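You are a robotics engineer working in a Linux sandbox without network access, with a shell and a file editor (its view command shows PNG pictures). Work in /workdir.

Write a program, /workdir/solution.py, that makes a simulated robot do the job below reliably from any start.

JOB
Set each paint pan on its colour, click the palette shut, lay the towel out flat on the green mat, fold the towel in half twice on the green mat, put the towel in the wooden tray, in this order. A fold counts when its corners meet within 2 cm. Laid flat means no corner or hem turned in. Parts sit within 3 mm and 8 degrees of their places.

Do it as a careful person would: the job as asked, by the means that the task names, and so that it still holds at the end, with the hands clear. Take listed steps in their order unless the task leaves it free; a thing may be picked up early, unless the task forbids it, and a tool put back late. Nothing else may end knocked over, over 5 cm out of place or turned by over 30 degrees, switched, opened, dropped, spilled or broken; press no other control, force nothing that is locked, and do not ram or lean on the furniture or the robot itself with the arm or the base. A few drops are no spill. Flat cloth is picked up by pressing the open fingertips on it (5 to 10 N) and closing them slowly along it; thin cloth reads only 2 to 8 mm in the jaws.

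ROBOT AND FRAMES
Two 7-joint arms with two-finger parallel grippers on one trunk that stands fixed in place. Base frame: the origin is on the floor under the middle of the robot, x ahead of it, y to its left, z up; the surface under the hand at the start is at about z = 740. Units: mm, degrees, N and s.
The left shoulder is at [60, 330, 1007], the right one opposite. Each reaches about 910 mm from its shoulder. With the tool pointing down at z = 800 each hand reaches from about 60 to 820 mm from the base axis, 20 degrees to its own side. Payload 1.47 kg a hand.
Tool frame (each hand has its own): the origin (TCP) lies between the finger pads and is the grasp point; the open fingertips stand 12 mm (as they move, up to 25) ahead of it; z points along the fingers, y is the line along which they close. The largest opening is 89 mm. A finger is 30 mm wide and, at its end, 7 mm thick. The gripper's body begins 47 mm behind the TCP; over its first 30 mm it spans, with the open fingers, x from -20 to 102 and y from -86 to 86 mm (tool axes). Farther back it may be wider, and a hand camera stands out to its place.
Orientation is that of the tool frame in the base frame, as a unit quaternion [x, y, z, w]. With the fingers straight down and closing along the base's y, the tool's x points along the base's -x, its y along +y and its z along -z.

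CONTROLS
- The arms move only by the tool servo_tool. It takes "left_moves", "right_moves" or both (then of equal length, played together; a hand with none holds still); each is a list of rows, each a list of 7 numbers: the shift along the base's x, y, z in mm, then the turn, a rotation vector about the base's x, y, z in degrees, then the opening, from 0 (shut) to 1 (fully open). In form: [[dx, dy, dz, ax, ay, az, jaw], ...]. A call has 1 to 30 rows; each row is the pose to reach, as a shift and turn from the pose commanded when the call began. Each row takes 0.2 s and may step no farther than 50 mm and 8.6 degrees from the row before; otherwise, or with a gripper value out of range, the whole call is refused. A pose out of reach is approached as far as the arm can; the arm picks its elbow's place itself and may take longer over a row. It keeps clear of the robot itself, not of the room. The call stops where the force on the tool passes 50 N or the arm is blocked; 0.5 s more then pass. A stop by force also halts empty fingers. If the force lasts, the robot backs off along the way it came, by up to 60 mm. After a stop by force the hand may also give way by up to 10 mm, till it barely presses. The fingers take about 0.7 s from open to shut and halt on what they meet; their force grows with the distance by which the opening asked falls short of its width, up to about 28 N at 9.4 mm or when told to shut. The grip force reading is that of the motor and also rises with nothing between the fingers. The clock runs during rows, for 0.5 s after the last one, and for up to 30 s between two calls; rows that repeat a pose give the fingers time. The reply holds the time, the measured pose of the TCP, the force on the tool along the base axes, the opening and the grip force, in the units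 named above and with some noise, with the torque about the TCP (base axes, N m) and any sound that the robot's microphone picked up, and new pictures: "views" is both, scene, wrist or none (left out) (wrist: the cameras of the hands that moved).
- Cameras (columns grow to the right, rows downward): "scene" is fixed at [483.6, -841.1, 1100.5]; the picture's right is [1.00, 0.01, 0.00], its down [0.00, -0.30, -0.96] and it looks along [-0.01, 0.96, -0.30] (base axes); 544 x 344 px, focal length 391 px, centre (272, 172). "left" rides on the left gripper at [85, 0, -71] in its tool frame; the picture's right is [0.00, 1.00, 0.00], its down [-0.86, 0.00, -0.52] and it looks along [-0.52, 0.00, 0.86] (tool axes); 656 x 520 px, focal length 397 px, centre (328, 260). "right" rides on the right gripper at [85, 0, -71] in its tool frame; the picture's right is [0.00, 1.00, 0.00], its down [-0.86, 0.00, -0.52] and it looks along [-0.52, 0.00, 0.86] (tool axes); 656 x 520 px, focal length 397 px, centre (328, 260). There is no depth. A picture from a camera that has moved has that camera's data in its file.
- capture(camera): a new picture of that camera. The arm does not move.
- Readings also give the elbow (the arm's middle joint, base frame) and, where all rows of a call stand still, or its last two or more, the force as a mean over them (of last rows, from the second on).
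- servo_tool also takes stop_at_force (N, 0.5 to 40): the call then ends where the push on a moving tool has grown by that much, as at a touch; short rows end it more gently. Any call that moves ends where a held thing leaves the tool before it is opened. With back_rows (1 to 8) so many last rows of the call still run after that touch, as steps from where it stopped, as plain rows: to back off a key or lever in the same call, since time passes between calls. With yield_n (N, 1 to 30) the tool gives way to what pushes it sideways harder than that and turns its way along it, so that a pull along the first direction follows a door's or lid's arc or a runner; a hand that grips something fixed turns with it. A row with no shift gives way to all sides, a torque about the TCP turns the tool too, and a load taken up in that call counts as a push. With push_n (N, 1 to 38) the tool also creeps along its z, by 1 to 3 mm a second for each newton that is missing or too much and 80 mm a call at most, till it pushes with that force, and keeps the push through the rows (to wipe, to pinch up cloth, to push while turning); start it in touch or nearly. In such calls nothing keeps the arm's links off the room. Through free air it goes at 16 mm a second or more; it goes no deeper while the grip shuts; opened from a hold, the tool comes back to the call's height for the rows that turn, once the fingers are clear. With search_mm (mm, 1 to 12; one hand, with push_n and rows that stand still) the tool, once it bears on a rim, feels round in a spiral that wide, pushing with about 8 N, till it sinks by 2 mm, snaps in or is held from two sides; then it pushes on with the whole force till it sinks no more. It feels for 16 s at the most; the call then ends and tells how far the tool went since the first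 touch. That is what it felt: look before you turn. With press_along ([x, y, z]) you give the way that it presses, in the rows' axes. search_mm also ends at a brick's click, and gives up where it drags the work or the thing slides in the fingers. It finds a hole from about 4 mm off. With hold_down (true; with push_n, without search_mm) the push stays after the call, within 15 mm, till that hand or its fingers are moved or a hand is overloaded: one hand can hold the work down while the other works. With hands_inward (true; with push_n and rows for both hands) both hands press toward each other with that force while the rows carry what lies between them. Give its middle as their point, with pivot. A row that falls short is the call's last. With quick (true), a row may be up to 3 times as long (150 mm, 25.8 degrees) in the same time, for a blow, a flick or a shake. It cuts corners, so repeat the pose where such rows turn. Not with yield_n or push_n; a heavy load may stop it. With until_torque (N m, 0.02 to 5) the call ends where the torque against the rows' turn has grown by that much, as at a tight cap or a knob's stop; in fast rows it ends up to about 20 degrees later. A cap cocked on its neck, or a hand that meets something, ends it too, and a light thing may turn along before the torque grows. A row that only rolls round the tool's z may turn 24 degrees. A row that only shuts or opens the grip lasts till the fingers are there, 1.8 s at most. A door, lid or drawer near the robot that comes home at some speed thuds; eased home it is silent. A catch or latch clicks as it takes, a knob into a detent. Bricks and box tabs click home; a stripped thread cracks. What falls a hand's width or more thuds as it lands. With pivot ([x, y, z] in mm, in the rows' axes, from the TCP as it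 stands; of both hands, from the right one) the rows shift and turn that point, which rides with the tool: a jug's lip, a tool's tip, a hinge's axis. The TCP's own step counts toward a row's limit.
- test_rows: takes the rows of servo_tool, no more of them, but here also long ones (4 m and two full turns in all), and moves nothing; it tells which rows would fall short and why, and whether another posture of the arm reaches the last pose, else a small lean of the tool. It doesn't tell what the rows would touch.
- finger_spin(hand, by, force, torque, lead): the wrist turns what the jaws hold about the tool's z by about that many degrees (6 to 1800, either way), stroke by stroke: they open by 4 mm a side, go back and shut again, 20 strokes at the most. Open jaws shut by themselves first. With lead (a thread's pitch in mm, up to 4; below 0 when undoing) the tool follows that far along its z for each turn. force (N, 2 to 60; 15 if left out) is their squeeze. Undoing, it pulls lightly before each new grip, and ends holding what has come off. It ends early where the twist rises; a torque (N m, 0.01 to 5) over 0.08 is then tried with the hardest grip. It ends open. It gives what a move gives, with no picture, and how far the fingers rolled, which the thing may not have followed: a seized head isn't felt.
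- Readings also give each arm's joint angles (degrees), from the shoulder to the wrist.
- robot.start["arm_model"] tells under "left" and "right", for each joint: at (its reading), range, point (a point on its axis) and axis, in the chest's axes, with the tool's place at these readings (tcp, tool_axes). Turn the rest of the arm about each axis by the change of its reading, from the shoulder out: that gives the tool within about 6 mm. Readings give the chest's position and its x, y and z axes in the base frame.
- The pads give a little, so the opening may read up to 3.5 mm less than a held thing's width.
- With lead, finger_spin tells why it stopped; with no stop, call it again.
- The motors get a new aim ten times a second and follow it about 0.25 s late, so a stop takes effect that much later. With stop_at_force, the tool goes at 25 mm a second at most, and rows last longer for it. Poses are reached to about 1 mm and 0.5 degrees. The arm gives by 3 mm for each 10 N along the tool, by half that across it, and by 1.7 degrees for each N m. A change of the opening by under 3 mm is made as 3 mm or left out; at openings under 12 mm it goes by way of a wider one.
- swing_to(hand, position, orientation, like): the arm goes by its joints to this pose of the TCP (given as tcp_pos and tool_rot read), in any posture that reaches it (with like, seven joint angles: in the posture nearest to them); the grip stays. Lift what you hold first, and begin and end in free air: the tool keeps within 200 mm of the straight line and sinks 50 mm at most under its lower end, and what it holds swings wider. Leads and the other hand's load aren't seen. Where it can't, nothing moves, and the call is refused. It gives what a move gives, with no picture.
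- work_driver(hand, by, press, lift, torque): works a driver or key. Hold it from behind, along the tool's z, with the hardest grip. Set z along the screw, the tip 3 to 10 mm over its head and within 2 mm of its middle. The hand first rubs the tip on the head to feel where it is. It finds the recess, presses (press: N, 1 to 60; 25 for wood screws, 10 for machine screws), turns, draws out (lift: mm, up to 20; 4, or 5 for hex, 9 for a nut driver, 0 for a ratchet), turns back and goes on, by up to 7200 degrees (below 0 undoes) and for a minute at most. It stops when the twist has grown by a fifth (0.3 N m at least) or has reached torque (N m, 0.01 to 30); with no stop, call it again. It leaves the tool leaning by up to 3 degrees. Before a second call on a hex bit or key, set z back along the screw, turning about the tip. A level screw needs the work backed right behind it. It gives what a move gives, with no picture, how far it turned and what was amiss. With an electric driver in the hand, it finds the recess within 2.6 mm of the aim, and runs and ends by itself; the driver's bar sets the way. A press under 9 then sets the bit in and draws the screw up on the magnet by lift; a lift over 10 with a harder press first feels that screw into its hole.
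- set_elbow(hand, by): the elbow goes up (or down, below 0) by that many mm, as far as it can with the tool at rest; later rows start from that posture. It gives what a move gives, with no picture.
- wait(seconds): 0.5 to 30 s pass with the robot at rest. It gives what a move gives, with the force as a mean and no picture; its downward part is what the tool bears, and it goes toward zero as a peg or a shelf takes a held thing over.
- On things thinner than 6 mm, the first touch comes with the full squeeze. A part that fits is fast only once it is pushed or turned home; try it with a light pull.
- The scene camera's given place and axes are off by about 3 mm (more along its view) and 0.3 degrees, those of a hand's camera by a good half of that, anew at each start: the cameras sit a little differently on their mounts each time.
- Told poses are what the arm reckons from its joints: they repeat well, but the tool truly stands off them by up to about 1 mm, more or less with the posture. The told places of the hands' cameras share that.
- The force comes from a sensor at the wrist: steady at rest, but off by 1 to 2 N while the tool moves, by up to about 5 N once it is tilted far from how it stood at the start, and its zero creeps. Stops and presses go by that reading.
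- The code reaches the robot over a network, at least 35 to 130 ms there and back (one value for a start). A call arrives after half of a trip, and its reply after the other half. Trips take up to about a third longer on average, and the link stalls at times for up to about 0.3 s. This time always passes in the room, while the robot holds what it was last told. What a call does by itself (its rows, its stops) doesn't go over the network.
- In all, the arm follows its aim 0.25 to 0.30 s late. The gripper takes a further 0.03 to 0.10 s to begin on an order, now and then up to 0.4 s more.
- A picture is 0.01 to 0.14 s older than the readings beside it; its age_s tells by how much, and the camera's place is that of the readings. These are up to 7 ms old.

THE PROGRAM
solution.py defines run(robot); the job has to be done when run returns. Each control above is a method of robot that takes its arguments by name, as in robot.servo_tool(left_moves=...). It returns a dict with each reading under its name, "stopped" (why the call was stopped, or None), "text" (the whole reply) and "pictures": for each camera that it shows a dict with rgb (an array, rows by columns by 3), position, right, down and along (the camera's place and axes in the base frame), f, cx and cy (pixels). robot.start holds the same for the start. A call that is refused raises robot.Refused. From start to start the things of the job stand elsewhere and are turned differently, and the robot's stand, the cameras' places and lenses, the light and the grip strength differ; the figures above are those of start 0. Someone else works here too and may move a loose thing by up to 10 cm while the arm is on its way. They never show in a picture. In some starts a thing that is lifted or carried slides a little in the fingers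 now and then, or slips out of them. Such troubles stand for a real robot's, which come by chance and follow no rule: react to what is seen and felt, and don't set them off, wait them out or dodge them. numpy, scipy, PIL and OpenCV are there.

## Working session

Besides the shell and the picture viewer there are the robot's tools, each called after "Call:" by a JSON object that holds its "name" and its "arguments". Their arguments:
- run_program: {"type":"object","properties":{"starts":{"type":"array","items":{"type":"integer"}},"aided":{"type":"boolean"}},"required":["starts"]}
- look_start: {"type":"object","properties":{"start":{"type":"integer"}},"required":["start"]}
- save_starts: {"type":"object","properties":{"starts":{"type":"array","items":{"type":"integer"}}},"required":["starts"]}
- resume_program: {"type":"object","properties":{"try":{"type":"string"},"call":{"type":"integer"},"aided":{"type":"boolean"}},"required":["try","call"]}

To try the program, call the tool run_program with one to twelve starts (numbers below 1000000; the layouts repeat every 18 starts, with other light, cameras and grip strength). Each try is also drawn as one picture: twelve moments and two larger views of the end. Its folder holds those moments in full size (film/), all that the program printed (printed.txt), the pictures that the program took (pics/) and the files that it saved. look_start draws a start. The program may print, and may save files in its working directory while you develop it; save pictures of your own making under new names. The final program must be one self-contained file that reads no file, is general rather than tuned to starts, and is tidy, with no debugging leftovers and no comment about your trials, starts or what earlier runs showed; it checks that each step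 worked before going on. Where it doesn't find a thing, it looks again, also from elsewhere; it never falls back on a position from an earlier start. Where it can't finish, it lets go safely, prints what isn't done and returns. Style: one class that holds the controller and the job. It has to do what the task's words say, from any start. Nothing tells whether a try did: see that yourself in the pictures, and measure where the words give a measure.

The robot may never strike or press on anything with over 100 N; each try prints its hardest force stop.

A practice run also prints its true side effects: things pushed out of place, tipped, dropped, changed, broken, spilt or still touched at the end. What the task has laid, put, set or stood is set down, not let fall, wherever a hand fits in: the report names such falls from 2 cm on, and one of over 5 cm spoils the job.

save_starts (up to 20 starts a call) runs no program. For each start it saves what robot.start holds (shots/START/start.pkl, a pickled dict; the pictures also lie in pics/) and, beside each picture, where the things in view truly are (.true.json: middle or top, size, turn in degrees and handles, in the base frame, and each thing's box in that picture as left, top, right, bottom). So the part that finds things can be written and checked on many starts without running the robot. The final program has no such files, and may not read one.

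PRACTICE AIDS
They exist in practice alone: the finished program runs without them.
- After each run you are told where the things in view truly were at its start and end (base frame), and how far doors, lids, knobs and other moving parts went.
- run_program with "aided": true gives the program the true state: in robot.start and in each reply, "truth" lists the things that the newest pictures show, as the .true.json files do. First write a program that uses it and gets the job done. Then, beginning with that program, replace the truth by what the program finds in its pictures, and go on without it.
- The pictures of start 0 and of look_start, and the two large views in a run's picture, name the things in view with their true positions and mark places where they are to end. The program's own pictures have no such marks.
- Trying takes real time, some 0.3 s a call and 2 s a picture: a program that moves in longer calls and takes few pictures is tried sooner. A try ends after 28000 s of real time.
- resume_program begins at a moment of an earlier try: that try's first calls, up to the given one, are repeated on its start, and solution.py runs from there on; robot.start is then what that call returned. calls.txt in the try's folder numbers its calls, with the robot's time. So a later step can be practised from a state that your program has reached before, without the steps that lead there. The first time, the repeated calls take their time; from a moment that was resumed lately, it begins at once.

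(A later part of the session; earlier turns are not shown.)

Call:
{"name": "run_program", "arguments": {"starts": [1,2,3,4,5,6], "aided": true}}

```text
start 1: the program ran to its end; ended at 236 s after 125 calls; force stops 0; side effects: none; picture: runs/049_start1/film.png
truly, at the start (base frame, mm): pocket palette middle [517.0, -116.0, 747.0], turned -96.0 degrees; paint pan middle [602.0, -154.0, 747.0], turned -149.0 degrees; paint pan middle [668.0, -65.0, 747.0], turned -131.0 degrees; paint pan middle [720.0, -211.0, 747.0], turned -93.0 degrees; paint pan middle [567.0, -265.0, 747.0], turned -78.0 degrees; paint pan middle [587.0, -88.0, 747.0], turned -101.0 degrees; paint pan middle [641.0, -228.0, 747.0], turned -9.0 degrees; paint pan middle [656.0, -133.0, 747.0], turned -54.0 degrees; palette lid middle [591.0, -335.0, 750.0], turned 2.0 degrees; towel middle [826.0, -130.0, 758.0], its own corners [[838.0, -93.0, 751.0], [905.0, -207.0, 741.0], [840.0, -149.0, 783.0], [743.0, -10.0, 743.0]], 27% lying open; green mat top [540.0, 255.0, 742.0], turned 90.0 degrees; cloth tray top [368.0, -200.0, 745.0], turned -90.0 degrees; wooden tray middle [368.0, -200.0, 752.0], turned -90.0 degrees
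truly, at the end (base frame, mm): pocket palette middle [517.0, -117.0, 747.0], turned -96.0 degrees; paint pan middle [515.0, -141.0, 753.0], turned -95.0 degrees; paint pan middle [524.0, -50.0, 754.0], turned -96.0 degrees; paint pan middle [511.0, -186.0, 753.0], turned -95.0 degrees; paint pan middle [512.0, -164.0, 753.0], turned -95.0 degrees; paint pan middle [520.0, -95.0, 754.0], turned -95.0 degrees; paint pan middle [522.0, -72.0, 754.0], turned 85.0 degrees; paint pan middle [516.0, -118.0, 754.0], turned -96.0 degrees; palette lid middle [590.0, -337.0, 750.0], turned 3.0 degrees; towel middle [826.0, -130.0, 758.0], its own corners [[838.0, -93.0, 751.0], [905.0, -207.0, 741.0], [840.0, -149.0, 783.0], [743.0, -10.0, 743.0]], 27% lying open; green mat top [540.0, 255.0, 742.0], turned 90.0 degrees; cloth tray top [368.0, -200.0, 745.0], turned -90.0 degrees; wooden tray middle [368.0, -200.0, 752.0], turned -90.0 degrees
4 +1.2 real 1] r 603.7 -335.2 875.4 2.6 -0.1 -0.2 59.2 F[-0.4,0.3,0.3] g0 q[-5,19,5,-1]
[111 servo t=212.2 +1.8 real 3] r 464.8 -118 865.5 -0.2 30.9 -0.1 88.7 F[-0.4,0.1,-0.1] g0 q[8,-3,18,81]
palette [ 516.2 -117.    84.6] 0.46
[112 servo t=214.1 +1.9 real 2] r 572.2 -229 1034.5 -0.1 30.6 0.1 88.7 F[-0.4,0.3,-0.1] g0 q[13,-11,0,21]
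lid [ 589.4 -336.2    2.6] [ 589.5 -337.8    2.6] 0.65
[113 servo t=215.7 +1.6 real 3] r 605.3 -337.7 825.5 2.4 -0.3 -0 62.3 F[-0.2,0.3,0.7] g0 q[5,24,-6,-5]
lid near [ 587.9 -335.8    2.5] 0.7726108584648523
[114 servo t=218.6 +2.9 real 3] r 603.7 -335.5 768.7 2.4 -0.5 -0.1 59.2 F[-0.5,0.2,-0.1] g0 q[5,30,-5,-6]
[115 servo t=220.0 +1.4 real 2] r 603.6 -335.4 771.1 2.4 -0.5 -0.1 49.9 F[-0.2,0.2,0.0] g28 q[5,30,-6,-6]
[116 servo t=221.1 +1.1 real 2] r 603.2 -335.5 801.2 2.4 -0.5 -0.1 49.9 F[-0.5,0.0,-0.2] g28 q[5,26,-6,-5]
[117 servo t=223.8 +2.7 real 6] r 584 -108.3 803 84 -0 -0.5 49.9 F[-0.5,0.3,-0.3] g28 q[11,31,12,-54]
held [ 581.4 -121.8   84.1] 0.73 palette [ 513.2 -116.2   85. ] 0.16 [-15.5   0.3   0.1   0.    0. ] [-13.5   1.2   0.1   0.    0. ]
MISHAP the lid or the palette is not where it should be
[118 servo t=226.9 +3.1 real 5] r 603.1 -335.2 798.8 2.5 -0.2 -0.2 49.9 F[-0.5,0.5,-0.1] g28 q[4,26,-5,-5]
[119 servo t=229.6 +2.7 real 4] r 603.1 -336.1 770.9 2.5 -0.3 -0.1 49.9 F[-0.5,0.3,1.4] g28 q[4,30,-5,-5]
[120 servo t=230.9 +1.3 real 2] r 602.6 -335.9 815.1 2.5 -0.3 -0.1 59.2 F[-0.7,0.3,0.1] g0 q[4,25,-5,-5]
[121 servo t=232.0 +1.1 real 1] r 603.3 -335.6 875.4 2.5 -0.3 -0.1 59.2 F[-0.5,0.3,-0.2] g0 q[4,19,-5,-4]
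[122 servo t=233.9 +1.9 real 3] r 465.1 -117.3 865.5 -0.2 30.9 0.1 88.7 F[-0.3,0.2,0.3] g0 q[19,-3,7,81]
palette [ 516.4 -117.4   84.5] 0.44
UNFINISHED the palette is not shut
[123 servo t=235.8 +1.9 real 3] r 540.5 -177.9 1035.7 -0.1 30.6 0.2 88.7 F[0.0,0.1,-0.1] g0 q[24,-14,-4,33]
   TRUE pocket palette [517.0, -117.0, 747.0] -96.0 1 [740.0, 753.0]
   TRUE paint pan [515.0, -141.0, 753.0] -95.0 1 [746.0, 761.0]
   TRUE paint pan [524.0, -50.0, 754.0] -96.0 1 [747.0, 762.0]
   TRUE paint pan [511.0, -186.0, 753.0] -95.0 1 [745.0, 760.0]
   TRUE paint pan [512.0, -164.0, 753.0] -95.0 1 [745.0, 761.0]
   TRUE paint pan [520.0, -95.0, 754.0] -95.0 1 [746.0, 761.0]
   TRUE paint pan [522.0, -72.0, 754.0] 85.0 1 [747.0, 762.0]
   TRUE paint pan [516.0, -118.0, 754.0] -96.0 1 [746.0, 761.0]
   TRUE palette lid [590.0, -337.0, 750.0] 3.0 0 [740.0, 759.0]

start 2: the program ran to its end; ended at 487 s after 289 calls; force stops 0; side effects: none; picture: runs/049_start2/film.png
truly, at the start (base frame, mm): pocket palette middle [465.0, -110.0, 745.0], turned -90.0 degrees; paint pan middle [548.0, -9.0, 749.0], turned 131.0 degrees; paint pan middle [558.0, -68.0, 747.0], turned -116.0 degrees; paint pan middle [569.0, -197.0, 747.0], turned -134.0 degrees; paint pan middle [393.0, -322.0, 747.0], turned -129.0 degrees; paint pan middle [621.0, -6.0, 749.0], turned 137.0 degrees; paint pan middle [557.0, -113.0, 747.0], turned -86.0 degrees; paint pan middle [465.0, -228.0, 747.0], turned 90.0 degrees; palette lid middle [653.0, -283.0, 750.0], turned 6.0 degrees; towel middle [775.0, -122.0, 758.0], its own corners [[772.0, -89.0, 741.0], [834.0, -217.0, 742.0], [784.0, -135.0, 779.0], [722.0, 4.0, 742.0]], 25% lying open; green mat top [490.0, 305.0, 742.0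], turned 90.0 degrees; cloth tray top [318.0, -150.0, 745.0], turned -90.0 degrees; wooden tray middle [318.0, -150.0, 752.0], turned -90.0 degrees
truly, at the end (base frame, mm): pocket palette middle [468.0, -111.0, 745.0], turned -91.0 degrees; paint pan middle [467.0, -134.0, 752.0], turned 89.0 degrees; paint pan middle [620.0, -74.0, 747.0], turned -117.0 degrees; paint pan middle [466.0, -180.0, 752.0], turned -91.0 degrees; paint pan middle [467.0, -157.0, 752.0], turned -91.0 degrees; paint pan middle [468.0, -89.0, 752.0], turned 89.0 degrees; paint pan middle [469.0, -66.0, 752.0], turned -91.0 degrees; paint pan middle [469.0, -111.0, 752.0], turned 89.0 degrees; palette lid middle [653.0, -283.0, 750.0], turned 6.0 degrees; towel middle [775.0, -122.0, 758.0], its own corners [[772.0, -89.0, 741.0], [834.0, -217.0, 742.0], [784.0, -135.0, 779.0], [722.0, 4.0, 742.0]], 25% lying open; green mat top [490.0, 305.0, 742.0], turned 90.0 degrees; cloth tray top [318.0, -150.0, 745.0], turned -90.0 degrees; wooden tray middle [318.0, -150.0, 752.0], turned -90.0 degrees
] r 467 -48.1 786.7 89.2 0 0.2 30 F[0.1,-0.4,-0.3] g26 q[55,22,-21,-64]
[274 servo t=471.2 +1.1 real 2] r 467 -48.3 785 89.2 0 0.2 30 F[0.1,-0.5,0.2] g26 q[55,22,-21,-64] stopped in row 3 (right hand): the force on the tool changed by as muc
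seat (-1.6, 1.8) 7.5
[275 servo t=472.3 +1.1 real 2] r 471.6 -44.8 785.9 89.2 0 0.2 30 F[-0.1,-0.6,0.1] g26 q[55,23,-20,-64]
[276 servo t=473.4 +1.1 real 2] r 471.9 -44.8 784.8 89.2 0 0.2 30 F[-0.3,-0.5,0.3] g26 q[55,23,-20,-64] stopped in row 3 (right hand): the force on the tool changed by as muc
seat (1.6, -1.8) 7.3
MISHAP it does not go in
[277 servo t=475.0 +1.6 real 3] r 619.6 -76.8 799.2 62.5 -0.4 -0.1 30 F[0.1,-0.8,0.2] g26 q[44,41,-25,-50]
[278 servo t=477.9 +2.9 real 4] r 619.5 -76.1 773.6 62.6 -0.2 -0.1 30 F[0.1,-0.2,0.4] g26 q[43,44,-23,-50] stopped in row 10 (right hand): the force on the tool changed by as mu
[279 servo t=479.2 +1.3 real 2] r 619.4 -77.3 818.1 62.6 -0.2 -0.1 38.8 F[0.0,-0.5,-0.2] g0 q[43,39,-24,-49]
[280 servo t=480.3 +1.1 real 1] r 619.5 -76.7 878.8 62.5 -0 -0.2 38.8 F[-0.2,-0.2,0.4] g0 q[43,35,-25,-47]
[281 servo t=482.8 +2.5 real 3] r 417.6 -114.7 865.3 -0.1 31.1 -0 88.8 F[0.4,1.0,0.3] g0 q[75,-13,-43,93]
[282 swing t=484.9 +2.1 real 2] r 417.4 -114.6 865.7 0 31 0.1 88.8 F[0.5,0.3,0.1] g0 q[8,-11,23,81]
palette [ 467.6 -111.    88.6] 0.5
well 0 [-0.1 -1.3 -0.4] 0.65 [48. 48. 52.] 209.0 0.2
well 1 [-0.2 -0.8  1.3] 0.68 [ 79. 141.  89.] 217.0 0.1
well 2 [-0.2 -1.5  1.3] 0.64 [ 63. 106. 187.] 198.0 0.1
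well 3 [ 0.8 -1.7  1.1] 0.64 [126.  90. 175.] 227.5 0.0
well 4 [-0.4 -1.9 -0.1] 0.62 [199.  85.  83.] 221.0 0.0
well 5 [ 0.4 -2.  -0.6] 0.61 [241. 153.  91.] 223.0 0.0
well 6 [-1.2 -2.5 -2.4] 0.13 [192. 167.  70.] 90.0 0.0
UNFINISHED not every pan is in its well
[283 servo t=487.0 +2.1 real 3] r 491.6 -171.1 1035.5 0 30.9 0.2 88.8 F[0.2,-0.3,-0.2] g0 q[22,-22,1,36]
   TRUE pocket palette [468.0, -111.0, 745.0] -91.0 0 [740.0, 751.0]
   TRUE paint pan [467.0, -134.0, 752.0] 89.0 0 [745.0, 760.0]
   TRUE paint pan [620.0, -74.0, 747.0] -117.0 0 [740.0, 755.0]
   TRUE paint pan [466.0, -180.0, 752.0] -91.0 0 [745.0, 760.0]
   TRUE paint pan [467.0, -157.0, 752.0] -91.0 0 [745.0, 760.0]
   TRUE paint pan [468.0, -89.0, 752.0] 89.0 0 [745.0, 760.0]
   TRUE paint pan [469.0, -66.0, 752.0] -91.0 0 [745.0, 760.0]
   TRUE paint pan [469.0, -111.0, 752.0] 89.0 0 [745.0, 760.0]
   TRUE palette lid [653.0, -283.0, 750.0] 6.0 0 [740.0, 759.0]

start 3: the program ran to its end; ended at 219 s after 128 calls; force stops 0; side effects: none; picture: runs/049_start3/film.png
truly, at the start (base frame, mm): pocket palette middle [465.0, -210.0, 745.0], turned -90.0 degrees; paint pan middle [624.0, -243.0, 747.0], turned -102.0 degrees; paint pan middle [545.0, -157.0, 747.0], turned -104.0 degrees; paint pan middle [559.0, -228.0, 747.0], turned -78.0 degrees; paint pan middle [545.0, -320.0, 747.0], turned 92.0 degrees; paint pan middle [585.0, -109.0, 749.0], turned 140.0 degrees; paint pan middle [525.0, -109.0, 748.0], turned 117.0 degrees; paint pan middle [561.0, -272.0, 747.0], turned 103.0 degrees; palette lid middle [539.0, -392.0, 750.0], turned 7.0 degrees; towel middle [754.0, -219.0, 758.0], its own corners [[761.0, -168.0, 754.0], [821.0, -316.0, 741.0], [757.0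, -247.0, 772.0], [662.0, -108.0, 741.0]], 26% lying open; green mat top [490.0, 205.0, 742.0], turned 90.0 degrees; cloth tray top [318.0, -250.0, 745.0], turned -90.0 degrees; wooden tray middle [318.0, -250.0, 752.0], turned -90.0 degrees
truly, at the end (base frame, mm): pocket palette middle [472.0, -205.0, 745.0], turned -90.0 degrees; paint pan middle [472.0, -136.0, 752.0], turned -89.0 degrees; paint pan middle [471.0, -182.0, 752.0], turned 90.0 degrees; paint pan middle [472.0, -159.0, 752.0], turned 90.0 degrees; palette lid middle [471.0, -205.0, 756.0], turned 90.0 degrees; towel middle [754.0, -219.0, 758.0], its own corners [[761.0, -168.0, 754.0], [821.0, -316.0, 741.0], [757.0, -247.0, 772.0], [662.0, -108.0, 741.0]], 26% lying open; green mat top [490.0, 205.0, 742.0], turned 90.0 degrees; cloth tray top [318.0, -250.0, 745.0], turned -90.0 degrees; wooden tray middle [318.0, -250.0, 752.0], turned -90.0 degrees
95.3 +1.0 real 2] r 463.9 -162 800.5 90 -0.6 -0.2 0 F[0.2,0.5,0.0] g21 q[31,10,-8,-69]
[115 servo t=196.3 +1.0 real 1] r 464.7 -207.3 789.7 90.1 -0.5 -0.2 0 F[-1.1,1.3,4.3] g22 q[27,10,-10,-75]
[116 servo t=197.4 +1.1 real 2] r 464.9 -207.8 789.9 90.2 -0.5 -0.2 0 F[-0.7,-0.3,1.2] g22 q[27,10,-10,-75] stopped in row 2 (right hand): the force on the tool changed by as muc
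lid top 1.1248675727086948
[117 servo t=199.4 +2.0 real 3] r 467.2 -206.6 789 90.2 0 0 0 F[-10.4,-3.6,31.1] g22 q[27,10,-10,-75]
[118 servo t=200.3 +0.9 real 2] r 463.3 -207.5 796.4 90.2 -0.4 -0.1 0 F[-0.1,0.2,-0.2] g21 q[27,8,-9,-75]
MISHAP the lid does not snap shut
[119 servo t=201.9 +1.6 real 2] r 463.7 -207.4 841.5 90.2 -0.2 -0.1 59.2 F[0.0,0.3,-0.2] g0 q[26,2,-10,-73]
[120 servo t=203.0 +1.1 real 1] r 463.9 -207.6 901.5 90.2 -0.2 -0.1 59.2 F[0.2,0.3,-0.3] g0 q[26,-4,-9,-72]
[121 servo t=206.0 +3.0 real 4] r 412.3 -206.8 847.9 -0.2 30.7 0.5 86.9 F[0.0,0.6,-0.1] g0 q[-15,-19,34,49]
palette [ 5.016e+02 -8.230e+01  1.000e-01] 0.15
[122 servo t=207.9 +1.9 real 3] r 521 -203.3 1048.1 -0 30.7 0.6 86.9 F[-0.1,0.7,-0.2] g0 q[12,-20,5,25]
palette [ 6.724e+02 -8.000e+01  1.000e-01] 0.08
[123 servo t=209.8 +1.9 real 3] r 410.1 -332.6 1048.1 0 31 0.7 86.9 F[-0.3,0.3,-0.1] g0 q[11,-51,-10,8]
palette [ 208.  -234.7   90. ] 0.16
[124 servo t=211.8 +2.0 real 3] r 631 -333.1 1047.9 -0.1 30.6 0.4 86.9 F[-0.1,0.6,0.3] g0 q[17,-2,-17,0]
palette [722.2 -83.2 175.1] 0.08
[125 servo t=214.0 +2.2 real 3] r 580.5 -93 1048.8 -0.1 30.9 0.3 86.9 F[-0.3,0.4,0.1] g0 q[26,-1,1,41]
palette [671.9 -83.2 174.8] 0.04
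[126 servo t=216.1 +2.1 real 3] r 370.6 -142.7 1047.1 0 31.1 0.6 86.9 F[0.0,0.4,-0.2] g0 q[34,-43,5,48]
palette [169.7 -51.5  90. ] 0.15
UNFINISHED the palette was not found
[127 servo t=218.8 +2.7 real 3] r 487.4 -266.5 1018.3 0 30.9 0.6 86.9 F[-0.4,0.3,-0.2] g0 q[28,-30,-17,28]
   TRUE pocket palette [472.0, -205.0, 745.0] -90.0 0 [740.0, 751.0]
   TRUE paint pan [471.0, -228.0, 752.0] -90.0 0 [745.0, 760.0]
   TRUE paint pan [472.0, -136.0, 752.0] -89.0 0 [745.0, 760.0]
   TRUE paint pan [471.0, -274.0, 752.0] -90.0 0 [745.0, 760.0]
   TRUE paint pan [472.0, -250.0, 752.0] 90.0 0 [745.0, 760.0]
   TRUE paint pan [471.0, -182.0, 752.0] 90.0 0 [745.0, 760.0]
   TRUE paint pan [472.0, -159.0, 752.0] 90.0 0 [745.0, 760.0]
   TRUE paint pan [471.0, -206.0, 752.0] 90.0 0 [745.0, 760.0]
   TRUE palette lid [471.0, -205.0, 756.0] 90.0 0 [746.0, 766.0]

start 4: the program ran to its end; ended at 142 s after 73 calls; force stops 0; side effects: none; picture: runs/049_start4/film.png
truly, at the start (base frame, mm): pocket palette middle [471.0, -124.0, 745.0], turned -91.0 degrees; paint pan middle [542.0, -45.0, 747.0], turned -80.0 degrees; paint pan middle [534.0, -91.0, 747.0], turned -100.0 degrees; paint pan middle [532.0, -135.0, 747.0], turned -87.0 degrees; paint pan middle [559.0, -180.0, 747.0], turned -37.0 degrees; paint pan middle [628.0, -9.0, 749.0], turned 30.0 degrees; paint pan middle [602.0, -98.0, 747.0], turned -64.0 degrees; paint pan middle [612.0, -195.0, 747.0], turned 14.0 degrees; palette lid middle [548.0, -273.0, 750.0], turned -13.0 degrees; towel middle [777.0, -121.0, 758.0], its own corners [[770.0, -95.0, 741.0], [818.0, -230.0, 741.0], [799.0, -145.0, 783.0], [694.0, 4.0, 741.0]], 25% lying open; green mat top [490.0, 305.0, 742.0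], turned 90.0 degrees; cloth tray top [318.0, -150.0, 745.0], turned -90.0 degrees; wooden tray middle [318.0, -150.0, 752.0], turned -90.0 degrees
truly, at the end (base frame, mm): pocket palette middle [473.0, -121.0, 745.0], turned -91.0 degrees; paint pan middle [473.0, -145.0, 752.0], turned -91.0 degrees; paint pan middle [475.0, -51.0, 752.0], turned -91.0 degrees; paint pan middle [472.0, -191.0, 752.0], turned -91.0 degrees; paint pan middle [474.0, -99.0, 752.0], turned 89.0 degrees; paint pan middle [475.0, -74.0, 752.0], turned -91.0 degrees; palette lid middle [473.0, -121.0, 755.0], turned 89.0 degrees; towel middle [777.0, -121.0, 758.0], its own corners [[770.0, -95.0, 741.0], [818.0, -230.0, 741.0], [799.0, -145.0, 783.0], [694.0, 4.0, 741.0]], 25% lying open; green mat top [490.0, 305.0, 742.0], turned 90.0 degrees; cloth tray top [318.0, -150.0, 745.0], turned -90.0 degrees; wooden tray middle [318.0, -150.0, 752.0], turned -90.0 degrees
42432
[60 servo t=119.7 +2.9 real 3] r 562.9 -276.5 768.3 -12.7 -0.1 0.1 59.8 F[0.0,0.1,0.4] g0 q[46,32,-42,-4]
[61 servo t=121.0 +1.3 real 1] r 562.8 -276.4 770.3 -12.7 0 0.1 50 F[0.1,0.3,0.2] g23 q[47,32,-42,-4]
[62 servo t=122.0 +1.0 real 1] r 562.6 -276.5 800.9 -12.9 -0.1 0.1 50 F[0.1,-0.3,0.0] g23 q[49,28,-45,-1]
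[63 servo t=125.4 +3.4 real 6] r 538.6 -112.6 802.9 89.2 -0 -0.2 50 F[-0.1,0.1,-0.2] g23 q[46,25,-23,-74]
held [ 537.3 -127.6   89.3] 0.73 palette [ 469.1 -121.8   89. ] 0.35 [-14.3   0.1  -0.2   0.    0. ] [-15.    1.1   0.1   0.    0. ]
[64 servo t=126.9 +1.5 real 3] r 406.7 -110 803.3 89.2 0.1 -0.2 50 F[0.2,-0.1,0.0] g23 q[56,6,-23,-59]
held [ 404.8 -124.2   89.4] 0.65 palette [ 471.2 -122.3   89.2] 0.37 [-14.3   0.1  -0.2   0.    0. ] [-14.1   1.7   0.2   0.    0. ]
[65 servo t=129.2 +2.3 real 3] r 471.6 -107.4 790.6 89.2 -0 -0.2 50 F[-0.1,0.1,-0.2] g23 q[53,17,-24,-69]
[66 servo t=130.8 +1.6 real 3] r 471.5 -107.1 776.7 89.2 -0.1 -0.1 50 F[-0.2,0.2,1.8] g23 q[52,20,-23,-70]
seat (0, 0) -0.4
[67 servo t=132.2 +1.4 real 2] r 471 -107.8 820.7 89.2 -0 -0.2 59 F[-0.1,0.0,-0.1] g0 q[53,13,-25,-67]
[68 servo t=133.8 +1.6 real 2] r 469.6 -122.1 801 89.2 -0.1 -0.2 0 F[0.1,0.3,0.2] g17 q[52,15,-25,-69]
[69 servo t=135.5 +1.7 real 2] r 469.5 -121.9 790.2 89.2 -0.1 -0.2 0 F[0.0,0.1,0.8] g17 q[51,16,-24,-70] stopped in row 6 (right hand): the force on the tool changed by as muc
lid top 1.424867572708763
[70 servo t=137.5 +2.0 real 3] r 471.4 -120.7 788.2 89.2 0.2 -0 0 F[-7.0,-3.5,21.5] g17 q[51,17,-23,-70] heard: snap
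[71 servo t=138.4 +0.9 real 1] r 469.5 -122 800.9 89.2 -0.1 -0.2 0 F[0.1,0.0,0.0] g18 q[51,15,-24,-69]
[72 servo t=139.4 +1.0 real 1] r 469.2 -122.1 860.9 89.2 -0 -0.2 0 F[0.0,0.0,0.2] g18 q[52,7,-25,-65]
[73 servo t=142.4 +3.0 real 5] r 491.7 -183 1023.2 -0.1 30.6 0.3 88.9 F[-0.2,1.2,-0.4] g0 q[37,-23,-14,42]
   TRUE pocket palette [473.0, -121.0, 745.0] -91.0 0 [740.0, 751.0]
   TRUE paint pan [473.0, -145.0, 752.0] -91.0 0 [745.0, 760.0]
   TRUE paint pan [475.0, -51.0, 752.0] -91.0 0 [745.0, 760.0]
   TRUE paint pan [472.0, -191.0, 752.0] -91.0 0 [745.0, 760.0]
   TRUE paint pan [473.0, -167.0, 752.0] -91.0 0 [745.0, 760.0]
   TRUE paint pan [474.0, -99.0, 752.0] 89.0 0 [745.0, 760.0]
   TRUE paint pan [475.0, -74.0, 752.0] -91.0 0 [745.0, 760.0]
   TRUE paint pan [474.0, -121.0, 752.0] 88.0 0 [745.0, 760.0]
   TRUE palette lid [473.0, -121.0, 755.0] 89.0 0 [745.0, 765.0]

start 5: the program ran to its end; ended at 173 s after 91 calls; force stops 0; side effects: none; picture: runs/049_start5/film.png
truly, at the start (base frame, mm): pocket palette middle [465.0, -110.0, 745.0], turned -90.0 degrees; paint pan middle [556.0, -48.0, 747.0], turned -87.0 degrees; paint pan middle [635.0, -132.0, 747.0], turned 30.0 degrees; paint pan middle [527.0, -91.0, 747.0], turned -128.0 degrees; paint pan middle [546.0, -147.0, 747.0], turned -32.0 degrees; paint pan middle [483.0, -249.0, 747.0], turned 70.0 degrees; paint pan middle [591.0, -7.0, 747.0], turned 81.0 degrees; paint pan middle [601.0, -190.0, 747.0], turned 18.0 degrees; palette lid middle [608.0, -281.0, 750.0], turned -7.0 degrees; towel middle [771.0, -118.0, 757.0], its own corners [[772.0, -103.0, 741.0], [857.0, -219.0, 754.0], [770.0, -67.0, 782.0], [685.0, -26.0, 742.0]], 25% lying open; green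 mat top [490.0, 305.0, 742.0], turned 90.0 degrees; cloth tray top [318.0, -150.0, 745.0], turned -90.0 degrees; wooden tray middle [318.0, -150.0, 752.0], turned -90.0 degrees
truly, at the end (base frame, mm): pocket palette middle [467.0, -112.0, 745.0], turned -90.0 degrees; paint pan middle [468.0, -135.0, 752.0], turned -90.0 degrees; paint pan middle [467.0, -43.0, 752.0], turned 90.0 degrees; paint pan middle [467.0, -182.0, 752.0], turned -90.0 degrees; paint pan middle [467.0, -158.0, 752.0], turned -90.0 degrees; paint pan middle [468.0, -66.0, 752.0], turned 90.0 degrees; palette lid middle [467.0, -112.0, 756.0], turned 89.0 degrees; towel middle [771.0, -118.0, 757.0], its own corners [[772.0, -103.0, 741.0], [857.0, -219.0, 754.0], [770.0, -67.0, 782.0], [685.0, -26.0, 742.0]], 25% lying open; green mat top [490.0, 305.0, 742.0], turned 90.0 degrees; cloth tray top [318.0, -150.0, 745.0], turned -90.0 degrees; wooden tray middle [318.0, -150.0, 752.0], turned -90.0 degrees
 -282.8 768.8 -7.6 -0.2 0 59.3 F[0.4,-0.4,0.5] g0 q[9,33,-5,9]
[78 servo t=151.2 +1.4 real 2] r 620.7 -282.9 770 -7.6 -0.2 -0.1 50 F[0.0,-0.3,0.0] g28 q[9,33,-5,9]
[79 servo t=152.3 +1.1 real 1] r 620 -283.2 801.3 -7.6 -0.2 -0.1 50 F[0.3,-0.3,-0.5] g28 q[10,29,-5,9]
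[80 servo t=155.5 +3.2 real 6] r 530.8 -95.4 802.9 89.3 0.2 -0.1 50 F[0.3,-0.7,-0.4] g28 q[11,24,16,-55]
held [ 529.5 -107.6   89.2] 0.64 palette [ 462.3 -110.8   89.7] 0.3 [-15.3   0.6   0.2   0.    0. ] [-12.2   1.3  -0.1   0.    0. ]
[81 servo t=157.0 +1.5 real 3] r 398.6 -95.1 803 89.2 0.2 -0.1 50 F[0.4,-0.5,-0.4] g28 q[13,6,21,-50]
held [ 397.5 -107.1   89. ] 0.6 palette [ 464.8 -110.7   90.3] 0.35 [-15.3   0.6   0.2   0.    0. ] [-11.9   1.1  -0.2   0.    0. ]
[82 servo t=159.3 +2.3 real 4] r 464.7 -99.9 790.7 89.6 0.4 -0.2 50 F[0.0,-0.5,-0.1] g28 q[11,16,17,-52]
[83 servo t=161.3 +2.0 real 3] r 465.4 -99 779.8 89.7 -0 -0.6 50 F[-0.1,-0.8,0.9] g28 q[14,18,15,-52] stopped in row 5 (right hand): the force on the tool changed by as muc
seat (0, 0) 2.7
[84 servo t=162.7 +1.4 real 2] r 464.3 -98.8 824.4 89.5 0.2 -0.1 59.3 F[0.7,-0.5,-0.1] g0 q[13,12,16,-55]
[85 servo t=164.3 +1.6 real 1] r 462.9 -111.2 800.3 90 0.2 0.4 0 F[0.0,-0.4,0.1] g22 q[12,13,16,-57]
[86 servo t=166.1 +1.8 real 2] r 463.1 -110.9 790.2 90 0.2 0.4 0 F[0.1,-0.5,0.3] g22 q[12,15,15,-56] heard: snap stopped in row 6 (right hand): the force on the tool changed by as muc
lid top 1.424867572708763
[87 servo t=168.1 +2.0 real 3] r 465.2 -109.7 789.5 89.8 0.6 0.3 0 F[-7.2,-4.7,22.5] g22 q[12,15,15,-55]
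[88 servo t=168.9 +0.8 real 1] r 462.6 -110.9 801.6 89.8 0.2 0.4 0 F[0.1,-0.3,-0.7] g22 q[12,13,16,-57]
[89 servo t=169.9 +1.0 real 1] r 462.8 -111.1 861.8 90 0.2 0.4 0 F[0.2,-0.4,-0.5] g21 q[10,6,17,-59]
[90 servo t=173.0 +3.1 real 3] r 485.3 -171.8 1023.4 0.1 31.1 0.6 88.7 F[0.4,-1.4,0.0] g0 q[0,-25,22,25]
   TRUE pocket palette [467.0, -112.0, 745.0] -90.0 0 [740.0, 751.0]
   TRUE paint pan [468.0, -135.0, 752.0] -90.0 0 [745.0, 760.0]
   TRUE paint pan [467.0, -43.0, 752.0] 90.0 0 [745.0, 760.0]
   TRUE paint pan [467.0, -182.0, 752.0] -90.0 0 [745.0, 760.0]
   TRUE paint pan [467.0, -158.0, 752.0] -90.0 0 [745.0, 760.0]
   TRUE paint pan [467.0, -88.0, 752.0] 90.0 0 [745.0, 760.0]
   TRUE paint pan [468.0, -66.0, 752.0] 90.0 0 [745.0, 760.0]
   TRUE paint pan [467.0, -111.0, 752.0] 90.0 0 [745.0, 760.0]
   TRUE palette lid [467.0, -112.0, 756.0] 89.0 0 [746.0, 766.0]

start 6: the program ran to its end; ended at 196 s after 108 calls; force stops 0; side effects: none; picture: runs/049_start6/film.png
truly, at the start (base frame, mm): pocket palette middle [519.0, -202.0, 745.0], turned -94.0 degrees; paint pan middle [681.0, -111.0, 747.0], turned -98.0 degrees; paint pan middle [676.0, -174.0, 747.0], turned -177.0 degrees; paint pan middle [582.0, -236.0, 747.0], turned -87.0 degrees; paint pan middle [595.0, -278.0, 747.0], turned -79.0 degrees; paint pan middle [698.0, -384.0, 747.0], turned 176.0 degrees; paint pan middle [659.0, -254.0, 747.0], turned -102.0 degrees; paint pan middle [587.0, -129.0, 747.0], turned 77.0 degrees; palette lid middle [576.0, -361.0, 750.0], turned -6.0 degrees; towel middle [833.0, -211.0, 757.0], its own corners [[824.0, -201.0, 741.0], [899.0, -304.0, 741.0], [858.0, -235.0, 783.0], [747.0, -96.0, 741.0]], 25% lying open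; green mat top [540.0, 205.0, 742.0], turned 90.0 degrees; cloth tray top [368.0, -250.0, 745.0], turned -90.0 degrees; wooden tray middle [368.0, -250.0, 752.0], turned -90.0 degrees
truly, at the end (base frame, mm): pocket palette middle [525.0, -203.0, 745.0], turned -95.0 degrees; paint pan middle [523.0, -226.0, 752.0], turned -95.0 degrees; paint pan middle [531.0, -134.0, 752.0], turned -95.0 degrees; paint pan middle [525.0, -203.0, 752.0], turned 85.0 degrees; palette lid middle [525.0, -202.0, 756.0], turned 85.0 degrees; towel middle [833.0, -211.0, 757.0], its own corners [[824.0, -201.0, 741.0], [899.0, -304.0, 741.0], [858.0, -235.0, 783.0], [747.0, -96.0, 741.0]], 25% lying open; green mat top [540.0, 205.0, 742.0], turned 90.0 degrees; cloth tray top [368.0, -250.0, 745.0], turned -90.0 degrees; wooden tray middle [368.0, -250.0, 752.0], turned -90.0 degrees
68]
[95 servo t=169.1 +0.9 real 1] r 522.2 -157.8 799.1 85.8 -0.2 -0.3 0 F[-0.7,-0.3,-0.3] g21 q[28,19,-8,-68]
[96 servo t=170.2 +1.1 real 2] r 520.2 -203.6 789.4 85.5 -0.5 0.2 0 F[-0.9,0.7,5.1] g21 q[24,18,-8,-74]
[97 servo t=171.3 +1.1 real 2] r 520.1 -203.9 789.4 85.5 -0.6 0.1 0 F[-0.6,-0.2,1.2] g21 q[24,18,-8,-73] stopped in row 2 (right hand): the force on the tool changed by as muc
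lid top 0.6248675727086948
[98 servo t=173.3 +2.0 real 3] r 524.7 -202.2 788.7 85.5 0.3 0.1 0 F[-8.8,-2.5,29.5] g21 q[23,18,-8,-73]
[99 servo t=174.2 +0.9 real 2] r 518.8 -203.2 792 85.5 -0.5 0.2 0 F[-0.3,0.2,0.4] g21 q[23,17,-8,-73]
MISHAP the lid does not snap shut
[100 servo t=176.1 +1.9 real 2] r 518.4 -203.6 837.5 85.5 -0.5 0.2 59.2 F[-0.4,0.5,0.1] g0 q[23,12,-8,-72]
[101 servo t=177.1 +1.0 real 1] r 518.3 -204.1 897.6 85.5 -0.5 0 59.2 F[-0.4,0.1,0.1] g0 q[23,6,-8,-71]
[102 servo t=180.2 +3.1 real 4] r 464.2 -204 844 0.2 30.9 0.6 86.8 F[0.0,0.7,-0.2] g0 q[3,-4,6,85]
palette [ 5.504e+02 -8.200e+01  1.000e-01] 0.18
[103 servo t=182.2 +2.0 real 3] r 567 -205.1 1044.2 0.4 30.7 0.9 86.8 F[-0.2,0.6,0.3] g0 q[27,-11,-11,26]
palette [770.1 -77.3 170.2] 0.08
[104 servo t=184.8 +2.6 real 3] r 457.2 -335.2 1044.3 0.4 30.8 0.8 86.8 F[0.2,1.2,0.1] g0 q[21,-41,-20,14]
palette [ 259.5 -240.    90.5] 0.13
[105 servo t=187.7 +2.9 real 3] r 676.4 -336.3 1045.2 0.2 30.8 0.8 86.8 F[-0.2,0.7,-0.2] g0 q[30,6,-32,-7]
palette [759.3 -74.4 171.7] 0.09
[106 servo t=190.7 +3.0 real 3] r 626.8 -96.1 1044.8 0.5 30.8 0.9 86.8 F[-0.2,1.3,0.0] g0 q[46,6,-22,34]
palette [763.  -77.6 180.1] 0.08
[107 servo t=193.0 +2.3 real 3] r 417.9 -146.3 1045.1 0.4 31 1 86.8 F[0.0,1.1,0.3] g0 q[50,-35,-13,55]
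palette [220.8 -97.6  90.5] 0.14
UNFINISHED the palette was not found
[108 servo t=195.6 +2.6 real 4] r 539.2 -263.2 1014.6 0.5 30.8 0.9 86.8 F[-0.1,0.8,0.0] g0 q[48,-22,-38,32]
   TRUE pocket palette [525.0, -203.0, 745.0] -95.0 0 [740.0, 751.0]
   TRUE paint pan [523.0, -226.0, 752.0] -95.0 0 [745.0, 760.0]
   TRUE paint pan [531.0, -134.0, 752.0] -95.0 0 [745.0, 760.0]
   TRUE paint pan [519.0, -272.0, 752.0] -95.0 0 [745.0, 760.0]
   TRUE paint pan [521.0, -249.0, 752.0] -94.0 0 [745.0, 760.0]
   TRUE paint pan [527.0, -180.0, 752.0] -95.0 0 [745.0, 760.0]
   TRUE paint pan [528.0, -157.0, 752.0] -95.0 0 [745.0, 760.0]
   TRUE paint pan [525.0, -203.0, 752.0] 85.0 0 [745.0, 760.0]
   TRUE palette lid [525.0, -202.0, 756.0] 85.0 0 [746.0, 766.0]
```

```bash
cd /workdir; for s in 3 6; do echo == $s; sed -n '/^lid near/,$p' runs/049_start$s/printed.txt | grep -E "^(held|seat|lid top|MISH)|heard" | cut -c1-190; done; grep -h "heard" runs/049*/printed.txt | cut -c1-150; for s in 1 2 3 4 5 6; do echo == $s; grep -E "^(seat|MISH)" runs/049_start$s/printed.txt | cut -c1-40 | tr '\n' ';' | sed 's/seat //g' | cut -c1-700; echo; done
```

```text
== 3
held [ 532.9 -205.8   90.2] 0.72 palette [ 466.  -206.3   89.8] 0.3 [-14.1   0.   -0.2   0.    0. ] [-13.8  -0.7   0.2   0.    0. ]
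held [ 400.1 -205.4   90.2] 0.66 palette [ 468.  -206.2   90.2] 0.28 [-14.1   0.   -0.2   0.    0. ] [-13.7  -0.9   0.    0.    0. ]
seat (0, 0) -0.3
[102 servo t=179.1 +1.6 real 2] r 465.6 -192.6 821.4 90.2 0 -0.2 59.2 F[-0.2,0.2,-0.2] g0 q[31,6,-12,-72] heard: snap
lid top 1.1248675727086948
lid top 1.2248675727087175
lid top 1.024867572708672
lid top 1.1248675727086948
MISHAP the lid does not snap shut
== 6
held [ 586.2 -204.5   85.6] 0.71 palette [ 521.2 -202.6   85.7] 0.39 [-14.9  -0.1  -0.1   0.    0. ] [-13.7  -1.6  -0.1   0.    0. ]
held [ 453.7 -194.1   85.8] 0.78 palette [ 521.8 -202.5   85.9] 0.34 [-14.9  -0.1  -0.1   0.    0. ] [-13.7  -0.9   0.1   0.    0. ]
seat (0, 0) 0.2
[83 servo t=152.6 +1.4 real 2] r 521 -188.8 821.1 85.7 -0 -0.2 59.2 F[-0.5,0.0,0.0] g0 q[29,14,-12,-71] heard: snap
lid top 0.7248675727087175
lid top 0.6248675727086948
lid top 0.524867572708672
lid top 0.6248675727086948
MISHAP the lid does not snap shut
[102 servo t=179.1 +1.6 real 2] r 465.6 -192.6 821.4 90.2 0 -0.2 59.2 F[-0.2,0.2,-0.2] g0 q[31,6,-12,-72] heard: snap
[70 servo t=137.5 +2.0 real 3] r 471.4 -120.7 788.2 89.2 0.2 -0 0 F[-7.0,-3.5,21.5] g17 q[51,17,-23,-70] heard: snap
[86 servo t=166.1 +1.8 real 2] r 463.1 -110.9 790.2 90 0.2 0.4 0 F[0.1,-0.5,0.3] g22 q[12,15,15,-56] heard: snap stopped in row 6 (right hand): the fo
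[83 servo t=152.6 +1.4 real 2] r 521 -188.8 821.1 85.7 -0 -0.2 59.2 F[-0.5,0.0,0.0] g0 q[29,14,-12,-71] heard: snap
== 1
(0, 0) 0.0;(0, 0) 0.5;(0, 0) 0.6;(0, 0) 1.2;(0, 0) 1.6;(0, 0) 6.6;(-1.2, 0) 6.8;(1.2, 0) 1.0;(0, 0) 7.5;(-1.2, 0) 7.5;(1.2, 0) 1.7;MISHAP the lid or the palette is not whe;MISHAP the lid or the palette is not whe;MISHAP the lid or the palette is not whe;MISHAP the lid or the palette is not whe;MISHAP the lid or the palette is not whe;

== 2
(0, 0) -0.3;(0, 0) 4.9;(-1.2, 0) 4.5;(1.2, 0) -0.2;(0, 0) 4.4;(-1.2, 0) 4.8;(1.2, 0) 5.0;(0, 1.2) 4.7;(0, -1.2) 5.3;(-2.4, 0) 5.2;(2.4, 0) 5.2;(-1.6, 1.8) 5.4;(1.6, -1.8) 4.8;MISHAP it does not go in;(0, 0) 0.2;(0, 0) -0.2;(0, 0) 0.0;(0, 0) -0.2;MISHAP the pan is not where it was seen;(0, 0) 4.7;(-1.2, 0) 5.6;(1.2, 0) 4.7;(0, 1.2) 4.5;(0, -1.2) 4.7;(-2.4, 0) 5.6;(2.4, 0) 4.8;(-1.6, 1.8) 5.8;(1.6, -1.8) 5.4;MISHAP it does not go in;(0, 0) 7.7;(-1.2, 0) 7.6;(1.2, 0) 5.0;(0, 1.2) 7.5;(0, -1.2) 7.4;(-2.4, 0) 7.7;(2.4, 0) 4.5;(-1.6, 1.8) 7.7;(1.6, -1.8) 6.9;MISHAP it does not go in;(0, 0) 4.9;(-1.2, 0) 6.1;(1.2, 0) 4.9;(0, 1.2) 4.9;(0, -1.2) 5.6;(-2.4, 0) 6.1;(2.4, 0) 5.7;(-1.6, 1.8) 6.2;(1.6, -1

== 3
(0, 0) 4.4;(-1.2, 0) 5.7;(1.2, 0) -0.5;(0, 0) 0.5;(0, 0) -0.8;(0, 0) -0.4;(0, 0) -0.2;(0, 0) 3.8;(-1.2, 0) -0.5;(0, 0) 4.7;(-1.2, 0) 5.8;(1.2, 0) 4.6;(0, 1.2) 5.3;(0, -1.2) 5.4;(-2.4, 0) 5.5;(2.4, 0) 5.0;(-1.6, 1.8) 5.6;(1.6, -1.8) 5.6;MISHAP it does not go in;(0, 0) -0.1;(0, 0) -0.3;MISHAP the lid does not snap shut;

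== 4
(0, 0) -0.6;(0, 0) 0.4;(0, 0) -0.7;(0, 0) -0.2;(0, 0) -0.4;(0, 0) -0.1;(0, 0) -0.8;(0, 0) -0.4;

== 5
(0, 0) -0.4;(0, 0) -0.1;(0, 0) 0.2;(0, 0) -0.5;(0, 0) 8.4;(-1.2, 0) 8.4;(1.2, 0) 2.5;MISHAP the fingers do not hold it;(0, 0) 4.7;(-1.2, 0) 6.2;(1.2, 0) 0.7;(0, 0) 1.2;(0, 0) 2.7;

== 6
(0, 0) -0.5;(0, 0) 5.4;(-1.2, 0) 6.2;(1.2, 0) 0.2;(0, 0) 0.5;(0, 0) -0.2;(0, 0) 0.1;(0, 0) 6.2;(-1.2, 0) 6.1;(1.2, 0) 5.8;(0, 1.2) 0.3;(0, 0) 6.1;(-1.2, 0) 6.1;(1.2, 0) 5.8;(0, 1.2) -0.2;(0, 0) 0.2;MISHAP the lid does not snap shut;
```

```bash
cd /workdir; grep -E "^(near|held|palette|\{|MISH)" runs/049_start2/printed.txt | cut -c1-170 | head -40; grep -E "^(held|palette|well)" runs/049_start1/printed.txt | cut -c1-150 | head -24
```

```text
palette [ 464.5 -110.3   89.8] 0.68
palette [ 465.  -110.7   90. ] 0.85
{0: ([568.4, -196.6, 46.3], np.float64(-0.3)), 2: ([548.0, -10.9, 131.5], np.float64(-0.5)), 3: ([464.5, -229.1, 89.4], np.float64(-0.4)), 4: ([620.6, -7.5, 136.4], np.fl
{0: ([568.4, -196.6, 46.3], np.float64(-0.3)), 1: ([392.8, -321.8, 50.2], np.float64(-0.3)), 2: ([548.0, -10.9, 131.5], np.float64(-0.5)), 3: ([464.5, -229.1, 89.4], np.f
near 0 [ 568.8 -199.    46.3] 0.63 [47. 47. 50.]
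held [ 465.2 -180.4   90. ] 0.67 palette [ 465.7 -112.4   90. ] 0.75 [-0.4  0.1  0.   0.   0. ] [-1.7 -0.7  0.   0.   0. ]
near 1 [ 391.9 -324.3   50.9] 0.64 [ 78. 136.  87.]
held [ 466.2 -157.9   90.3] 0.63 palette [ 465.6 -111.7   89.8] 0.77 [-3.8  0.8 -0.2  0.   0. ] [-3.1 -0.8  0.   0.   0. ]
near 2 [550.6 -12.8 130.3] 0.62 [ 53.  90. 165.]
held [ 465.1 -132.7   90.2] 0.61 palette [ 465.8 -112.7   89.8] 0.74 [-5.  -0.3 -0.2  0.   0. ] [-3.5 -0.7  0.   0.   0. ]
MISHAP it does not go in
palette [ 464.7 -110.4   89.7] 0.75
{2: ([549.2, -10.1, 130.1], np.float64(-0.4)), 3: ([464.6, -228.9, 92.6], np.float64(-0.4)), 4: ([621.2, -7.5, 137.3], np.float64(-0.4)), 5: ([557.4, -114.1, 86.7], np.fl
near 2 [550.7 -11.4 130.1] 0.63 [ 55.  95. 174.]
held [ 464.8 -132.3   89.5] 0.58 palette [ 465.7 -112.4   89.6] 0.75 [-5.3  0.2  0.1  0.   0. ] [-5.1 -0.5  0.   0.   0. ]
near 3 [ 465.5 -231.2   90.3] 0.65 [110.  75. 156.]
held [ 466.3 -111.2   89.6] 0.63 palette [ 466.3 -111.1   89.7] 0.75 [-4.2 -0.4  0.1  0.   0. ] [-3.3 -0.8  0.   0.   0. ]
near 4 [622.7  -9.  135.3] 0.65 [171.  61.  57.]
held [466.8 -90.2  89.4] 0.61 palette [ 465.9 -111.7   89.5] 0.71 [-4.6 -0.3  0.3  0.   0. ] [-5.1 -0.7  0.   0.   0. ]
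near 5 [ 557.1 -115.6   93.8] 0.66 [242. 140.  56.]
held [466.9 -66.4  89.2] 0.62 palette [ 465.8 -111.3   89.8] 0.63 [-4.   0.1  0.3  0.   0. ] [-3.7 -0.4  0.   0.   0. ]
near 6 [554.9 -72.1  74.7] 0.03 [119. 123. 134.]
MISHAP the pan is not where it was seen
palette [ 465.  -108.6   89.5] 0.46
{6: ([614.5, -73.0, 63.0], np.float64(-0.4))}
{6: ([614.5, -73.0, 63.0], np.float64(-0.4))}
{6: ([614.5, -73.0, 63.0], np.float64(-0.4))}
{6: ([614.5, -73.0, 63.0], np.float64(-0.4))}
{6: ([614.5, -73.0, 63.0], np.float64(-0.4))}
near 6 [615.5 -73.7  62.7] 0.64 [221. 192.  62.]
held [466.6 -39.4  89.1] 0.62 palette [ 465.5 -112.1   89.2] 0.41 [-0.4  0.4  0.3  0.   0. ] [-0.3 -0.4  0.   0.   0. ]
MISHAP it does not go in
palette [ 464.7 -113.3   89.4] 0.44
{6: ([615.1, -73.8, 62.7], np.float64(-0.4))}
{6: ([615.1, -73.8, 62.7], np.float64(-0.4))}
{6: ([615.1, -73.8, 62.7], np.float64(-0.4))}
{6: ([615.1, -73.8, 62.7], np.float64(-0.4))}
{6: ([615.1, -73.8, 62.7], np.float64(-0.4))}
near 6 [615.8 -75.   62.3] 0.63 [218. 189.  61.]
held [465.  -43.   89.2] 0.61 palette [ 465.8 -112.8   89.2] 0.47 [-0.6  0.1  0.2  0.   0. ] [ 0.7 -0.3  0.   0.   0. ]
palette [ 514.8 -116.2   84.6] 0.61
palette [ 516.5 -116.3   84.5] 0.72
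held [ 507.1 -184.5   84.8] 0.67 palette [ 515.7 -116.5   84.4] 0.67 [-0.4 -0.6 -0.1  0.   0. ] [0.2 1.2 0.  0.  0. ]
held [ 509.8 -161.5   84.5] 0.63 palette [ 515.5 -116.5   84.5] 0.64 [-5.  -0.2 -0.1  0.   0. ] [-4.   1.5  0.   0.   0. ]
held [ 512.6 -139.5   83.8] 0.64 palette [ 515.3 -116.8   84.5] 0.61 [-4.7  0.4  0.4  0.   0. ] [-4.5  1.6  0.   0.   0. ]
held [ 512.7 -117.6   84.6] 0.58 palette [ 515.6 -116.6   84.5] 0.58 [-4.7 -0.5  0.2  0.   0. ] [-5.1  1.3  0.   0.   0. ]
held [517.4 -92.6  84.2] 0.63 palette [ 515.8 -117.7   84.8] 0.51 [-4.8  0.3  0.1  0.   0. ] [-3.7  1.4  0.   0.   0. ]
held [519.7 -73.5  84.9] 0.63 palette [ 516.  -119.5   85. ] 0.51 [-4.7  0.5 -0.2  0.   0. ] [-5.3  1.2  0.   0.   0. ]
held [520.6 -49.9  84.7] 0.62 palette [ 515.6 -119.3   84.6] 0.36 [-3.9  0.2  0.1  0.   0. ] [-3.   1.4  0.   0.   0. ]
palette [ 516.4 -117.    84.5] 0.45
well 0 [ 0.1 -1.8  0. ] 0.68 [48. 49. 51.] 204.5 0.1
well 1 [-0.7 -1.8  0. ] 0.68 [ 80. 144.  90.] 203.0 0.0
well 2 [ 0.6 -2.2 -0.1] 0.67 [ 64. 108. 187.] 220.0 0.1
well 3 [-0.7 -1.8 -0.1] 0.69 [128.  92. 174.] 210.0 0.0
well 4 [ 0.7 -1.1  0.1] 0.67 [202.  89.  86.] 219.0 0.0
well 5 [ 0.4 -0.2  0.9] 0.65 [237. 157.  98.] 208.0 0.0
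well 6 [ 0.1 -0.4 -0.3] 0.67 [241. 223. 119.] 209.0 0.1
held [ 581.3 -122.9   84.5] 0.63 palette [ 512.4 -116.8   85. ] 0.17 [-15.1   0.1   0.1   0.    0. ] [-13.4   1.2   0.    0.    0. ]
palette [ 516.4 -117.2   84.5] 0.43
held [ 581.8 -122.3   84.3] 0.56 palette [ 512.4 -117.8   85.3] 0.16 [-15.3   0.5  -0.2   0.    0. ] [-14.1   1.6  -0.2   0.    0. ]
palette [ 516.2 -117.6   84.5] 0.45
held [ 581.6 -122.8   84.5] 0.58 palette [ 512.9 -116.6   84.8] 0.18 [-15.1   0.4  -0.1   0.    0. ] [-13.2   1.2  -0.1   0.    0. ]
palette [ 516.3 -117.1   84.5] 0.44
held [ 582.6 -123.2   84.2] 0.74 palette [ 513.3 -116.9   85.1] 0.17 [-15.8   0.7   0.1   0.    0. ] [-14.3   1.4   0.1   0.    0. ]
```

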